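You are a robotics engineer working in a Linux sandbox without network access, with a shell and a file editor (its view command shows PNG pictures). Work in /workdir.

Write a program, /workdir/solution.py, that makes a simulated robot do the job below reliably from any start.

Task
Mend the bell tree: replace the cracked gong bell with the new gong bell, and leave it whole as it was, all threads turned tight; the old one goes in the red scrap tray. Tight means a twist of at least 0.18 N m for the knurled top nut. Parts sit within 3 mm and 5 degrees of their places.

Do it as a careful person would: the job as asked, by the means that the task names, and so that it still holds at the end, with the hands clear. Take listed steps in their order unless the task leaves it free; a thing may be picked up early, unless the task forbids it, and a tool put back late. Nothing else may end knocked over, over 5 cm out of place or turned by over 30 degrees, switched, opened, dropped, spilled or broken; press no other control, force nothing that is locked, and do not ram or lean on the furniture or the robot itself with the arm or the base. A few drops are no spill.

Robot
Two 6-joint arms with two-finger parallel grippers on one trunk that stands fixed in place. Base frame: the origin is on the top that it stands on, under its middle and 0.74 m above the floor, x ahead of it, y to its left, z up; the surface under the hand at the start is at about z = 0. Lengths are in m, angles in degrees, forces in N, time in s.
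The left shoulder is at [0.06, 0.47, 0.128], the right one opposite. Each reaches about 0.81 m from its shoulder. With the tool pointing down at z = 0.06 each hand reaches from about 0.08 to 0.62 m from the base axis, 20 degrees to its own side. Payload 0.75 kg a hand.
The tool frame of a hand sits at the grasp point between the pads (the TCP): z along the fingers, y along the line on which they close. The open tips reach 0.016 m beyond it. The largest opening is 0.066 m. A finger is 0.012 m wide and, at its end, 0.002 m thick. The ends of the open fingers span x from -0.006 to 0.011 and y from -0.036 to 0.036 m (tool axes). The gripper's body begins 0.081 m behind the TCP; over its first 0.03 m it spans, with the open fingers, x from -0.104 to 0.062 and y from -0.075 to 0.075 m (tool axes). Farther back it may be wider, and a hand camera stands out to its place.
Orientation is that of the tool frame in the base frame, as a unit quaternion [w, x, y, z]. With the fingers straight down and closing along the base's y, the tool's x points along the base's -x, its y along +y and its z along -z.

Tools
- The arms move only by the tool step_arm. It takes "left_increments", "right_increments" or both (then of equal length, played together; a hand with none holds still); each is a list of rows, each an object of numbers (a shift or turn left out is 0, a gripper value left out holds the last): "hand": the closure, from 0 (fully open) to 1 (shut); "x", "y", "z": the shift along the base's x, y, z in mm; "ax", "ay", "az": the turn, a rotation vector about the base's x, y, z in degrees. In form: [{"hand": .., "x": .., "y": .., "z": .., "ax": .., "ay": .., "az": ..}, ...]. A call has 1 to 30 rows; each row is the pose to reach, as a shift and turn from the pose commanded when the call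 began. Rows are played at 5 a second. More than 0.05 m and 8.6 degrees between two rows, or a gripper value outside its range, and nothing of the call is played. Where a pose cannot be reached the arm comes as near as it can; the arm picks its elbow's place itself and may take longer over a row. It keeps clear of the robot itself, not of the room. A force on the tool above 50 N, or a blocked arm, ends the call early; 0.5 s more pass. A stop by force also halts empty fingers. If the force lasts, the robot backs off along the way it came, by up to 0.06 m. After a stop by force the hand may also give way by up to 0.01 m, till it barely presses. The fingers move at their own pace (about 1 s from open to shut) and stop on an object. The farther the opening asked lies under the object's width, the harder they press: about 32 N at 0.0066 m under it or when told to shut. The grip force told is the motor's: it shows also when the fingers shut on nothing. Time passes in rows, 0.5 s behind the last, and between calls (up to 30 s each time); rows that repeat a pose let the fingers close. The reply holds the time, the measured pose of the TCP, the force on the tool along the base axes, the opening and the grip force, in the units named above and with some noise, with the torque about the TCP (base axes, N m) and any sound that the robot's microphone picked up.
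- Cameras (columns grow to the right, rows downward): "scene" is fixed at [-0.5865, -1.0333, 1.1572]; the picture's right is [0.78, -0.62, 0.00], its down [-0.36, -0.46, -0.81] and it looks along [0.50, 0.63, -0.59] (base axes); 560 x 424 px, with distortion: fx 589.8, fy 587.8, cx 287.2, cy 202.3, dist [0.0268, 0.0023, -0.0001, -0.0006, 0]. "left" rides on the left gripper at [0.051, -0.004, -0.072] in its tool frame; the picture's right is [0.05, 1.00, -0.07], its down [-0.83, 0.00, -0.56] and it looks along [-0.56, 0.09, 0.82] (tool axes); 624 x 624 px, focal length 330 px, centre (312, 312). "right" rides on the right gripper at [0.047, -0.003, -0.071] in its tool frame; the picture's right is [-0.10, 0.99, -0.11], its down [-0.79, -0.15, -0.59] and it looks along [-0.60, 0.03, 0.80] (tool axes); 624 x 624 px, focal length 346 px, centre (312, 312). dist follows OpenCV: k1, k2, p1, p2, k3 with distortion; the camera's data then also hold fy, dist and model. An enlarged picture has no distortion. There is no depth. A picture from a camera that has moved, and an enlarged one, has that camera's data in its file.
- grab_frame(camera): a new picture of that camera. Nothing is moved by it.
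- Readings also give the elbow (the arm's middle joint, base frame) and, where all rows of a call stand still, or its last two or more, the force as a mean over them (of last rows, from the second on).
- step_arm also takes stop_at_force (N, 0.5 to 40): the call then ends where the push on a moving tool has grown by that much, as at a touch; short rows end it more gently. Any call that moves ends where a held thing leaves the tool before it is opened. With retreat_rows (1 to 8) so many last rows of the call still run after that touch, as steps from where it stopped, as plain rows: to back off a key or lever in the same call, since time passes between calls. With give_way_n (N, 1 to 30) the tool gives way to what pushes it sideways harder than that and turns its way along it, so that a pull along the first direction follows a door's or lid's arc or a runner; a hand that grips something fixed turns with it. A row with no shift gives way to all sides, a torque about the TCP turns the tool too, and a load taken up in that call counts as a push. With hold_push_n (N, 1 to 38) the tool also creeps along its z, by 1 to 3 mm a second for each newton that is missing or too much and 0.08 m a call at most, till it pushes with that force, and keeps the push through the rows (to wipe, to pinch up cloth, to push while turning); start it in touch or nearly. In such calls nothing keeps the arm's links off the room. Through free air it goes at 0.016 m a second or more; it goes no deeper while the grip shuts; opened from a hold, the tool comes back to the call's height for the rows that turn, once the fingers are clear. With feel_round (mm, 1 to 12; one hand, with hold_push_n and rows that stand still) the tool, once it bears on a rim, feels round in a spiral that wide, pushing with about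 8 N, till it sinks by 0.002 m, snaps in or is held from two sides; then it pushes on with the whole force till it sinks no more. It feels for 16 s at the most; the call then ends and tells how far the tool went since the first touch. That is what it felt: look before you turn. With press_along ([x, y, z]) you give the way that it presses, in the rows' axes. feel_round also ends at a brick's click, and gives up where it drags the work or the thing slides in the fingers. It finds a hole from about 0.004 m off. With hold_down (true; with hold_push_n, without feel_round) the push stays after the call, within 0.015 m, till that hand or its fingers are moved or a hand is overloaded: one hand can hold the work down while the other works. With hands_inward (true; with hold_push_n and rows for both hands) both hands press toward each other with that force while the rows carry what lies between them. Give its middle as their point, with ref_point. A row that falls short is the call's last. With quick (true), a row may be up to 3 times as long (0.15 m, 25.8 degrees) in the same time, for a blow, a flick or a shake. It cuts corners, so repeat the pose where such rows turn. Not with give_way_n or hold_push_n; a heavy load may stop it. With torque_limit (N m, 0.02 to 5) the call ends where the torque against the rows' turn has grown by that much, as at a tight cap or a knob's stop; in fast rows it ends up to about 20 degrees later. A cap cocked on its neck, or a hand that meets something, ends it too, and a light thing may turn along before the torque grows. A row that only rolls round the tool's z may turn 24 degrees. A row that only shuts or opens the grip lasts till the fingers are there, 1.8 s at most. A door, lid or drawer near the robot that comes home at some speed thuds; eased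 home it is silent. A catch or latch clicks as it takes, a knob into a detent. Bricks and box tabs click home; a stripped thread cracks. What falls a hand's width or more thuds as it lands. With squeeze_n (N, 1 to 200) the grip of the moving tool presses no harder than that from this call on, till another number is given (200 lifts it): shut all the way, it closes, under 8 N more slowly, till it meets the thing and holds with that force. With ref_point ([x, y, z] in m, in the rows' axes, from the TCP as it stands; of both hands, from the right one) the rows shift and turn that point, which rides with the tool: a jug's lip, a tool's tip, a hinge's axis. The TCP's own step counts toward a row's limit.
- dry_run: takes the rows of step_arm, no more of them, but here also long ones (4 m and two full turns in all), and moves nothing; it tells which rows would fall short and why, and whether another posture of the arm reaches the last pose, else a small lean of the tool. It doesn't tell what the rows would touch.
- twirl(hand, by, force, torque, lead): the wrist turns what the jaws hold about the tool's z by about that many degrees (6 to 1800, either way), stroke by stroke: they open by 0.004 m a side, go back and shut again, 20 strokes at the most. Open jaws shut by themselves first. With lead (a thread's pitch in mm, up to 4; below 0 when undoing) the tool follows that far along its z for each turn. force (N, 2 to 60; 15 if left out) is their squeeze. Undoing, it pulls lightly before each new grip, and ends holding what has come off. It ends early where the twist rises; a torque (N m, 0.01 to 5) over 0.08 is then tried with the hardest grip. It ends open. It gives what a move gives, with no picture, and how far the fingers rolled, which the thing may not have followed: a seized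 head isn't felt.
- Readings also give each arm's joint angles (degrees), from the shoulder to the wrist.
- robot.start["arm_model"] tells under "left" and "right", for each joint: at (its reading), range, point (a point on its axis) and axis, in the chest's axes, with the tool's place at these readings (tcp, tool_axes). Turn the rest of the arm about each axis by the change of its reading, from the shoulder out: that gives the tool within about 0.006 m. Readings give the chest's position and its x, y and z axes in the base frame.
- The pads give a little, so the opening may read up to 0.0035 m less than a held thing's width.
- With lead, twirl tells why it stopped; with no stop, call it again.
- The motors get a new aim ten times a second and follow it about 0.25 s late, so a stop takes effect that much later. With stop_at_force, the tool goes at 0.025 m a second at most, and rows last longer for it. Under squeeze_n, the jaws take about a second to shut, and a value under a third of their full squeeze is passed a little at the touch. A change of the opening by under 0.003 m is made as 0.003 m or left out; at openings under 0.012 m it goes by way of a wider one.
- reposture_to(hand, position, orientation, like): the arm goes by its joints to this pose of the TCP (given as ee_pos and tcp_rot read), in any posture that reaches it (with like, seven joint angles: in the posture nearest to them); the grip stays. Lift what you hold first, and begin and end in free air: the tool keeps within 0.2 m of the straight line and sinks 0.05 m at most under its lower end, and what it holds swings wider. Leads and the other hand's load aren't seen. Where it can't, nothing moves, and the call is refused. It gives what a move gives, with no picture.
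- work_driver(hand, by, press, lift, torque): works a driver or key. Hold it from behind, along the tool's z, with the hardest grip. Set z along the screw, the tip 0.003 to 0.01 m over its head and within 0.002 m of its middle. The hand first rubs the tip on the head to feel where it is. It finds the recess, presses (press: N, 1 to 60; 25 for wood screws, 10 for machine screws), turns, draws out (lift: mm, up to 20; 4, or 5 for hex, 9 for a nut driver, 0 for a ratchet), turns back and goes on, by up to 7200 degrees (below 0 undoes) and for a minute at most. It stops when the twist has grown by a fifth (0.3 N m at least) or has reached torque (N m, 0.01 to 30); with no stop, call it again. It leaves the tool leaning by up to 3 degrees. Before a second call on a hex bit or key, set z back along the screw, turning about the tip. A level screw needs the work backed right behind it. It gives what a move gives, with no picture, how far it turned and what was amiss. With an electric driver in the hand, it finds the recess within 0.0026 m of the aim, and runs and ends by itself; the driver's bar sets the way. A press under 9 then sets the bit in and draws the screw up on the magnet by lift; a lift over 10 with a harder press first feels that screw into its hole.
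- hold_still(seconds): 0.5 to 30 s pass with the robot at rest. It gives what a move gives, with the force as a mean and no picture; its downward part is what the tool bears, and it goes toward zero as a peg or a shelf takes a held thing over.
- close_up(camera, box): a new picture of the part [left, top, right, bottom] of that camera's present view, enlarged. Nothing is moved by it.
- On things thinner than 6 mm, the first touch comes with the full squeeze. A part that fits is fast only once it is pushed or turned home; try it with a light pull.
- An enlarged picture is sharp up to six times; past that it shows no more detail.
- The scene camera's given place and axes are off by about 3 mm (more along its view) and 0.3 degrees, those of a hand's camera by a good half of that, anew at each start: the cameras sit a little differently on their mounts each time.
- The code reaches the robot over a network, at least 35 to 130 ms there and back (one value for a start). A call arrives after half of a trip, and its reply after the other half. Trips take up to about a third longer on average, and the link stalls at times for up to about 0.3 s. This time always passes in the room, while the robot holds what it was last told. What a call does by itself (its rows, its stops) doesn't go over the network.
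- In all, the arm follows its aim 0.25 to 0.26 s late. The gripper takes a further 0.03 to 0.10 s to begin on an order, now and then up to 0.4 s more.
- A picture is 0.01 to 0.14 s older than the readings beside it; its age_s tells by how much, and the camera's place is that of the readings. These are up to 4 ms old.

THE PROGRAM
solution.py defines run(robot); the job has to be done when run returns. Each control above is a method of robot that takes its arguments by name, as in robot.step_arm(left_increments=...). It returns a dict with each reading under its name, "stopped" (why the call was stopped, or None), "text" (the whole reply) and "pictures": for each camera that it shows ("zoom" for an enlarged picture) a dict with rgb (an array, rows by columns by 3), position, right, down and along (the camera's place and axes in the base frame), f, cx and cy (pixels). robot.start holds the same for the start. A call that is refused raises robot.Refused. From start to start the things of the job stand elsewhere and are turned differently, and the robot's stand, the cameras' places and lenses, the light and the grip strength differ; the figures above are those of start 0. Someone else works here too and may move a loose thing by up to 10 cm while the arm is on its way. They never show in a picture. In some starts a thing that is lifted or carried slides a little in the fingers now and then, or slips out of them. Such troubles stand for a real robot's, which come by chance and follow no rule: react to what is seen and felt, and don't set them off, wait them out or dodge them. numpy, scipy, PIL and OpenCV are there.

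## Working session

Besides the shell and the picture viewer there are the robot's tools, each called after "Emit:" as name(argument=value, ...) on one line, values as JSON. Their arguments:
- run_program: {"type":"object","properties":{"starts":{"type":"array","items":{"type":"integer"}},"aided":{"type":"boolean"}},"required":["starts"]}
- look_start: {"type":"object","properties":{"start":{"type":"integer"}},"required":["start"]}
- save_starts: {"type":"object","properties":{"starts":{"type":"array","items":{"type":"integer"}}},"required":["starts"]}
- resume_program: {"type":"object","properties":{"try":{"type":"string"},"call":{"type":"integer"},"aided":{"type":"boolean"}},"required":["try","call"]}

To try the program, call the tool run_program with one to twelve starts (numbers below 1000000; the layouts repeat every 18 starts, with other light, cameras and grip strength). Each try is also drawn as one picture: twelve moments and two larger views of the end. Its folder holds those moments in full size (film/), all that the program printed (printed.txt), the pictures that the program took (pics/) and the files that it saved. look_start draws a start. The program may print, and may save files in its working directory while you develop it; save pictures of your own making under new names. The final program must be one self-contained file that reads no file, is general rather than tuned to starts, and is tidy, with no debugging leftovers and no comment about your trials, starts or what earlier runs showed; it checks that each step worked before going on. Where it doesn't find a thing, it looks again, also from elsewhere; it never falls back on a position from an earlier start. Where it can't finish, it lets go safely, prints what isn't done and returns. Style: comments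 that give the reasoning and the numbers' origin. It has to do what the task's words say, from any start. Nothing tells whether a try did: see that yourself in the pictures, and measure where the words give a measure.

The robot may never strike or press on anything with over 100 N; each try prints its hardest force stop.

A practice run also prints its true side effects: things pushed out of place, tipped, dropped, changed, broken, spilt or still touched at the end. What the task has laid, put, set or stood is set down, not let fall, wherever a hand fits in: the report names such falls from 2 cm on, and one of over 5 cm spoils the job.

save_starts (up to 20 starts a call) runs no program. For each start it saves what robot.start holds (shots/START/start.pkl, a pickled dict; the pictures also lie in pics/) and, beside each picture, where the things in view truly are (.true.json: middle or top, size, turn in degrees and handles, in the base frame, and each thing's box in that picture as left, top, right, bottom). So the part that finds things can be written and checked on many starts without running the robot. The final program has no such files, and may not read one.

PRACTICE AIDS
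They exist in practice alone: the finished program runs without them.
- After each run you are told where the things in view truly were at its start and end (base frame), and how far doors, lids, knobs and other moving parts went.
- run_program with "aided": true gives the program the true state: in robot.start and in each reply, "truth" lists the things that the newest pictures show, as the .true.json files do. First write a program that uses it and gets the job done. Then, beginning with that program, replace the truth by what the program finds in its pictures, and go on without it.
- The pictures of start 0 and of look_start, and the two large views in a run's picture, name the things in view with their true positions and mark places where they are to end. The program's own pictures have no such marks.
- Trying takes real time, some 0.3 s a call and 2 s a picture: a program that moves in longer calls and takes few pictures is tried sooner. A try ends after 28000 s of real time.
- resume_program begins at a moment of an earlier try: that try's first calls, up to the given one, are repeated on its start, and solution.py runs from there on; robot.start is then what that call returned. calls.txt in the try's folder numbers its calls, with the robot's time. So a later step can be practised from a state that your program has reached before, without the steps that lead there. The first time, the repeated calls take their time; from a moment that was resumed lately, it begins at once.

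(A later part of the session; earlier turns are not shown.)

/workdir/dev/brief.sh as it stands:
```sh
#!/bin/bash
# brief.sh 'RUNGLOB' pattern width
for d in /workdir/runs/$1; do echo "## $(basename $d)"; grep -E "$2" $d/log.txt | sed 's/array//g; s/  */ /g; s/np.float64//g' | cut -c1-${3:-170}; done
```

View /workdir/start0/pics/000_scene.png

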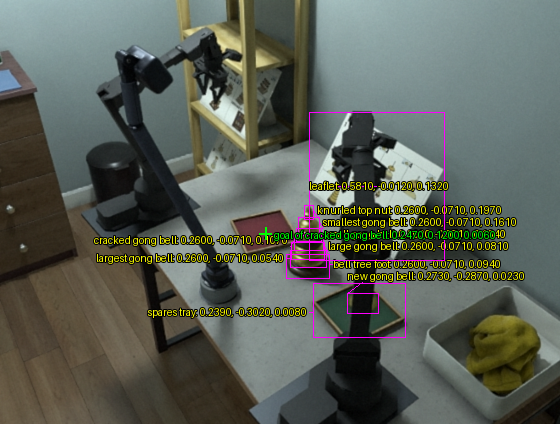

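```bash
cd /workdir; dev/brief.sh '026_*' '^both|^shades|ground changed|MISSED' 200; for d in runs/026_* runs/025_*; do grep '^top top nut' $d/log.txt | sed -n '1p;$p' | cut -c1-50 | tr '\n' ' '; echo; done
```

```text
## 026_start20
both [269.67 9.26 -12.03] 1.0127 [1.54 0.61 1.2 1.08 0.66 0.78 0.83 1.06 0.48 1.28 1.76 1.04 0.9 0.6 0.59 0.92 1.71 1.12] [0.68 0.52 0.56 0.53 0.74]
shades [102.09 111.1 64.05 105.65 114.91]
ground changed
## 026_start25
both [237.01 -92.18 -9.99] 0.9568 [1.22 0.67 1.43 0.68 1.13 0.43 1.69 2.74 0.33 2.24 2. 0.83 1.46 2.08 1.37 0.41 0.73 1.05] [0.97 0.38 0.48 0.59 1.06]
shades [107.79 119.93 68.71 116.48 118.28]
ground changed
## 026_start26
both [225.86 -4.14 -2.27] 1.0371 [0.82 0.91 0.89 0.81 0.46 0.46 0.42 0.29 0.54 1.03 1.25 0.57 1.21 0.54 1.11 1.33 0.97 2.1 ] [0.49 0.43 0.5 0.64 0.52]
shades [ 93.41 101.76 61.7 97.32 107.55]
## 026_start27
both [286.16 -81.47 -2.81] 0.9974 [1.7 1.11 1.29 0.78 0.88 1. 0.96 0.86 1.64 1.39 2.41 1.96 0.65 2.32 2.86 3.41 1.4 2.14] [1.1 0.96 0.55 0.55 1.26]
shades [79.42 83.58 48.14 86.54 87.3 ]
ground changed
MISSED the small bell does not sit on the tree
## 026_start28
both [237.01 -77.51 -6.04] 1.0275 [1.14 0.71 1.91 0.63 0.55 1.92 1.13 2.04 0.49 0.66 1.46 1.02 1.56 0.57 0.85 2.03 0.76 1.47] [0.77 0.83 0.49 0.55 0.62]
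shades [ 93.75 102.81 58.2 102.01 107.13]
MISSED the small bell is not where it was
## 026_start30
both [291.65 -45.83 -10.04] 0.9761 [3.01 1.16 3.19 0.67 0.96 2.41 2.82 1.49 1.24 1.4 2.24 1.16 0.16 0.59 0.91 0.77 0.4 1.13] [1.04 0.79 0.76 0.9 1.03]
shades [ 93.16 97.86 62.92 96.95 103.34]
ground changed
## 026_start31
both [275. -91.63 -1.37] 1.0196 [1.02 0.5 0.51 0.54 0.63 0.47 0.78 0.57 0.6 0.67 0.67 0.62 0.82 2.57 0.64 0.8 0.78 0.75] [0.44 0.45 0.32 0.45 0.77]
shades [ 96.38 101.52 62.07 101.01 107.27]
ground changed
## 026_start32
both [250.33 -49.62 -2.23] 0.9789 [0.83 0.37 1.09 0.57 0.44 0.57 0.63 0.66 0.76 1.44 1.32 1. 1.9 1. 0.97 3.39 1.51 2.16] [1.04 0.64 0.53 0.62 0.51]
shades [ 97.31 110.75 65.92 106.86 113.89]
## 026_start33
## 026_start34
both [282.28 -22.05 -8.6 ] 1.0207 [1.23 1.06 0.87 0.83 0.65 1.37 0.91 1.18 2.49 1.17 1.29 0.68 0.93 0.38 0.85 0.61 0.69 0.65] [0.52 0.71 0.63 0.41 0.71]
shades [84.82 98.94 54.91 96.26 99.91]
## 026_start35
both [230.15 -47.59 -9.61] 0.9813 [0.84 0.35 1.27 0.85 0.46 0.71 0.96 0.5 0.53 1.23 0.91 1.15 0.36 0.5 1.06 1.19 0.79 0.83] [0.55 0.41 0.55 0.53 0.43]
shades [78.07 82.81 49.79 83.13 89.2 ]
ground changed
## 026_start36
top top nut 0.59 0.75 height 179.18 179.0 [ 0.23 - top top nut 0.54 0.73 height 179.63 179.02 [0.45 0 
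top top nut 0.51 0.69 height 179.06 179.0 [0.23 0. top top nut 0.53 0.71 height 178.91 178.8 [-0.3    
top top nut 0.64 0.71 height 179.33 179.0 [ 0.11   top top nut 0.64 0.65 height 179.16 179.94 [0.65 0 
top top nut 0.43 0.67 height 179.14 179.0 [0.28 0. top top nut 0.37 0.66 height 179.44 178.53 [-0.49  
top top nut 0.54 0.68 height 179.59 179.0 [-0.08   top top nut 0.47 0.56 height 179.32 179.96 [-0.42  
top top nut 0.45 0.62 height 179.31 179.0 [-0.21   top top nut 0.39 0.67 height 179.5 179.81 [0.04 0. 
top top nut 0.59 0.75 height 179.05 179.0 [ 0.33   top top nut 0.5 0.69 height 179.37 179.32 [ 1.04 - 
top top nut 0.64 0.65 height 179.25 179.0 [ 0.22   top top nut 0.61 0.7 height 179.15 179.12 [0.06 0. 

top top nut 0.49 0.64 height 179.32 179.0 [0.22 0. top top nut 0.45 0.76 height 179.18 178.9 [-0.17   
top top nut 0.61 0.7 height 179.31 179.0 [ 0.13  0 top top nut 0.52 0.76 height 178.43 179.59 [ 0.13  

top top nut 0.49 0.7 height 179.18 179.0 [ 0.17 -0 top top nut 0.42 0.57 height 182.41 178.45 [ 0.17  
top top nut 0.49 0.66 height 179.33 179.0 [ 0.26   top top nut 0.45 0.65 height 178.8 180.07 [0.96 0. 
top top nut 0.57 0.64 height 179.21 179.0 [ 0.2    top top nut 0.54 0.69 height 179.07 180.2 [ 0.18   
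top top nut 0.51 0.7 height 179.52 179.0 [ 0.25 -0 top top nut 0.4 0.59 height 179.3 179.41 [ 0.18 -0 
top top nut 0.53 0.65 height 179.31 179.0 [ 0.18   top top nut 0.5 0.61 height 178.98 179.94 [-0.08 - 
```

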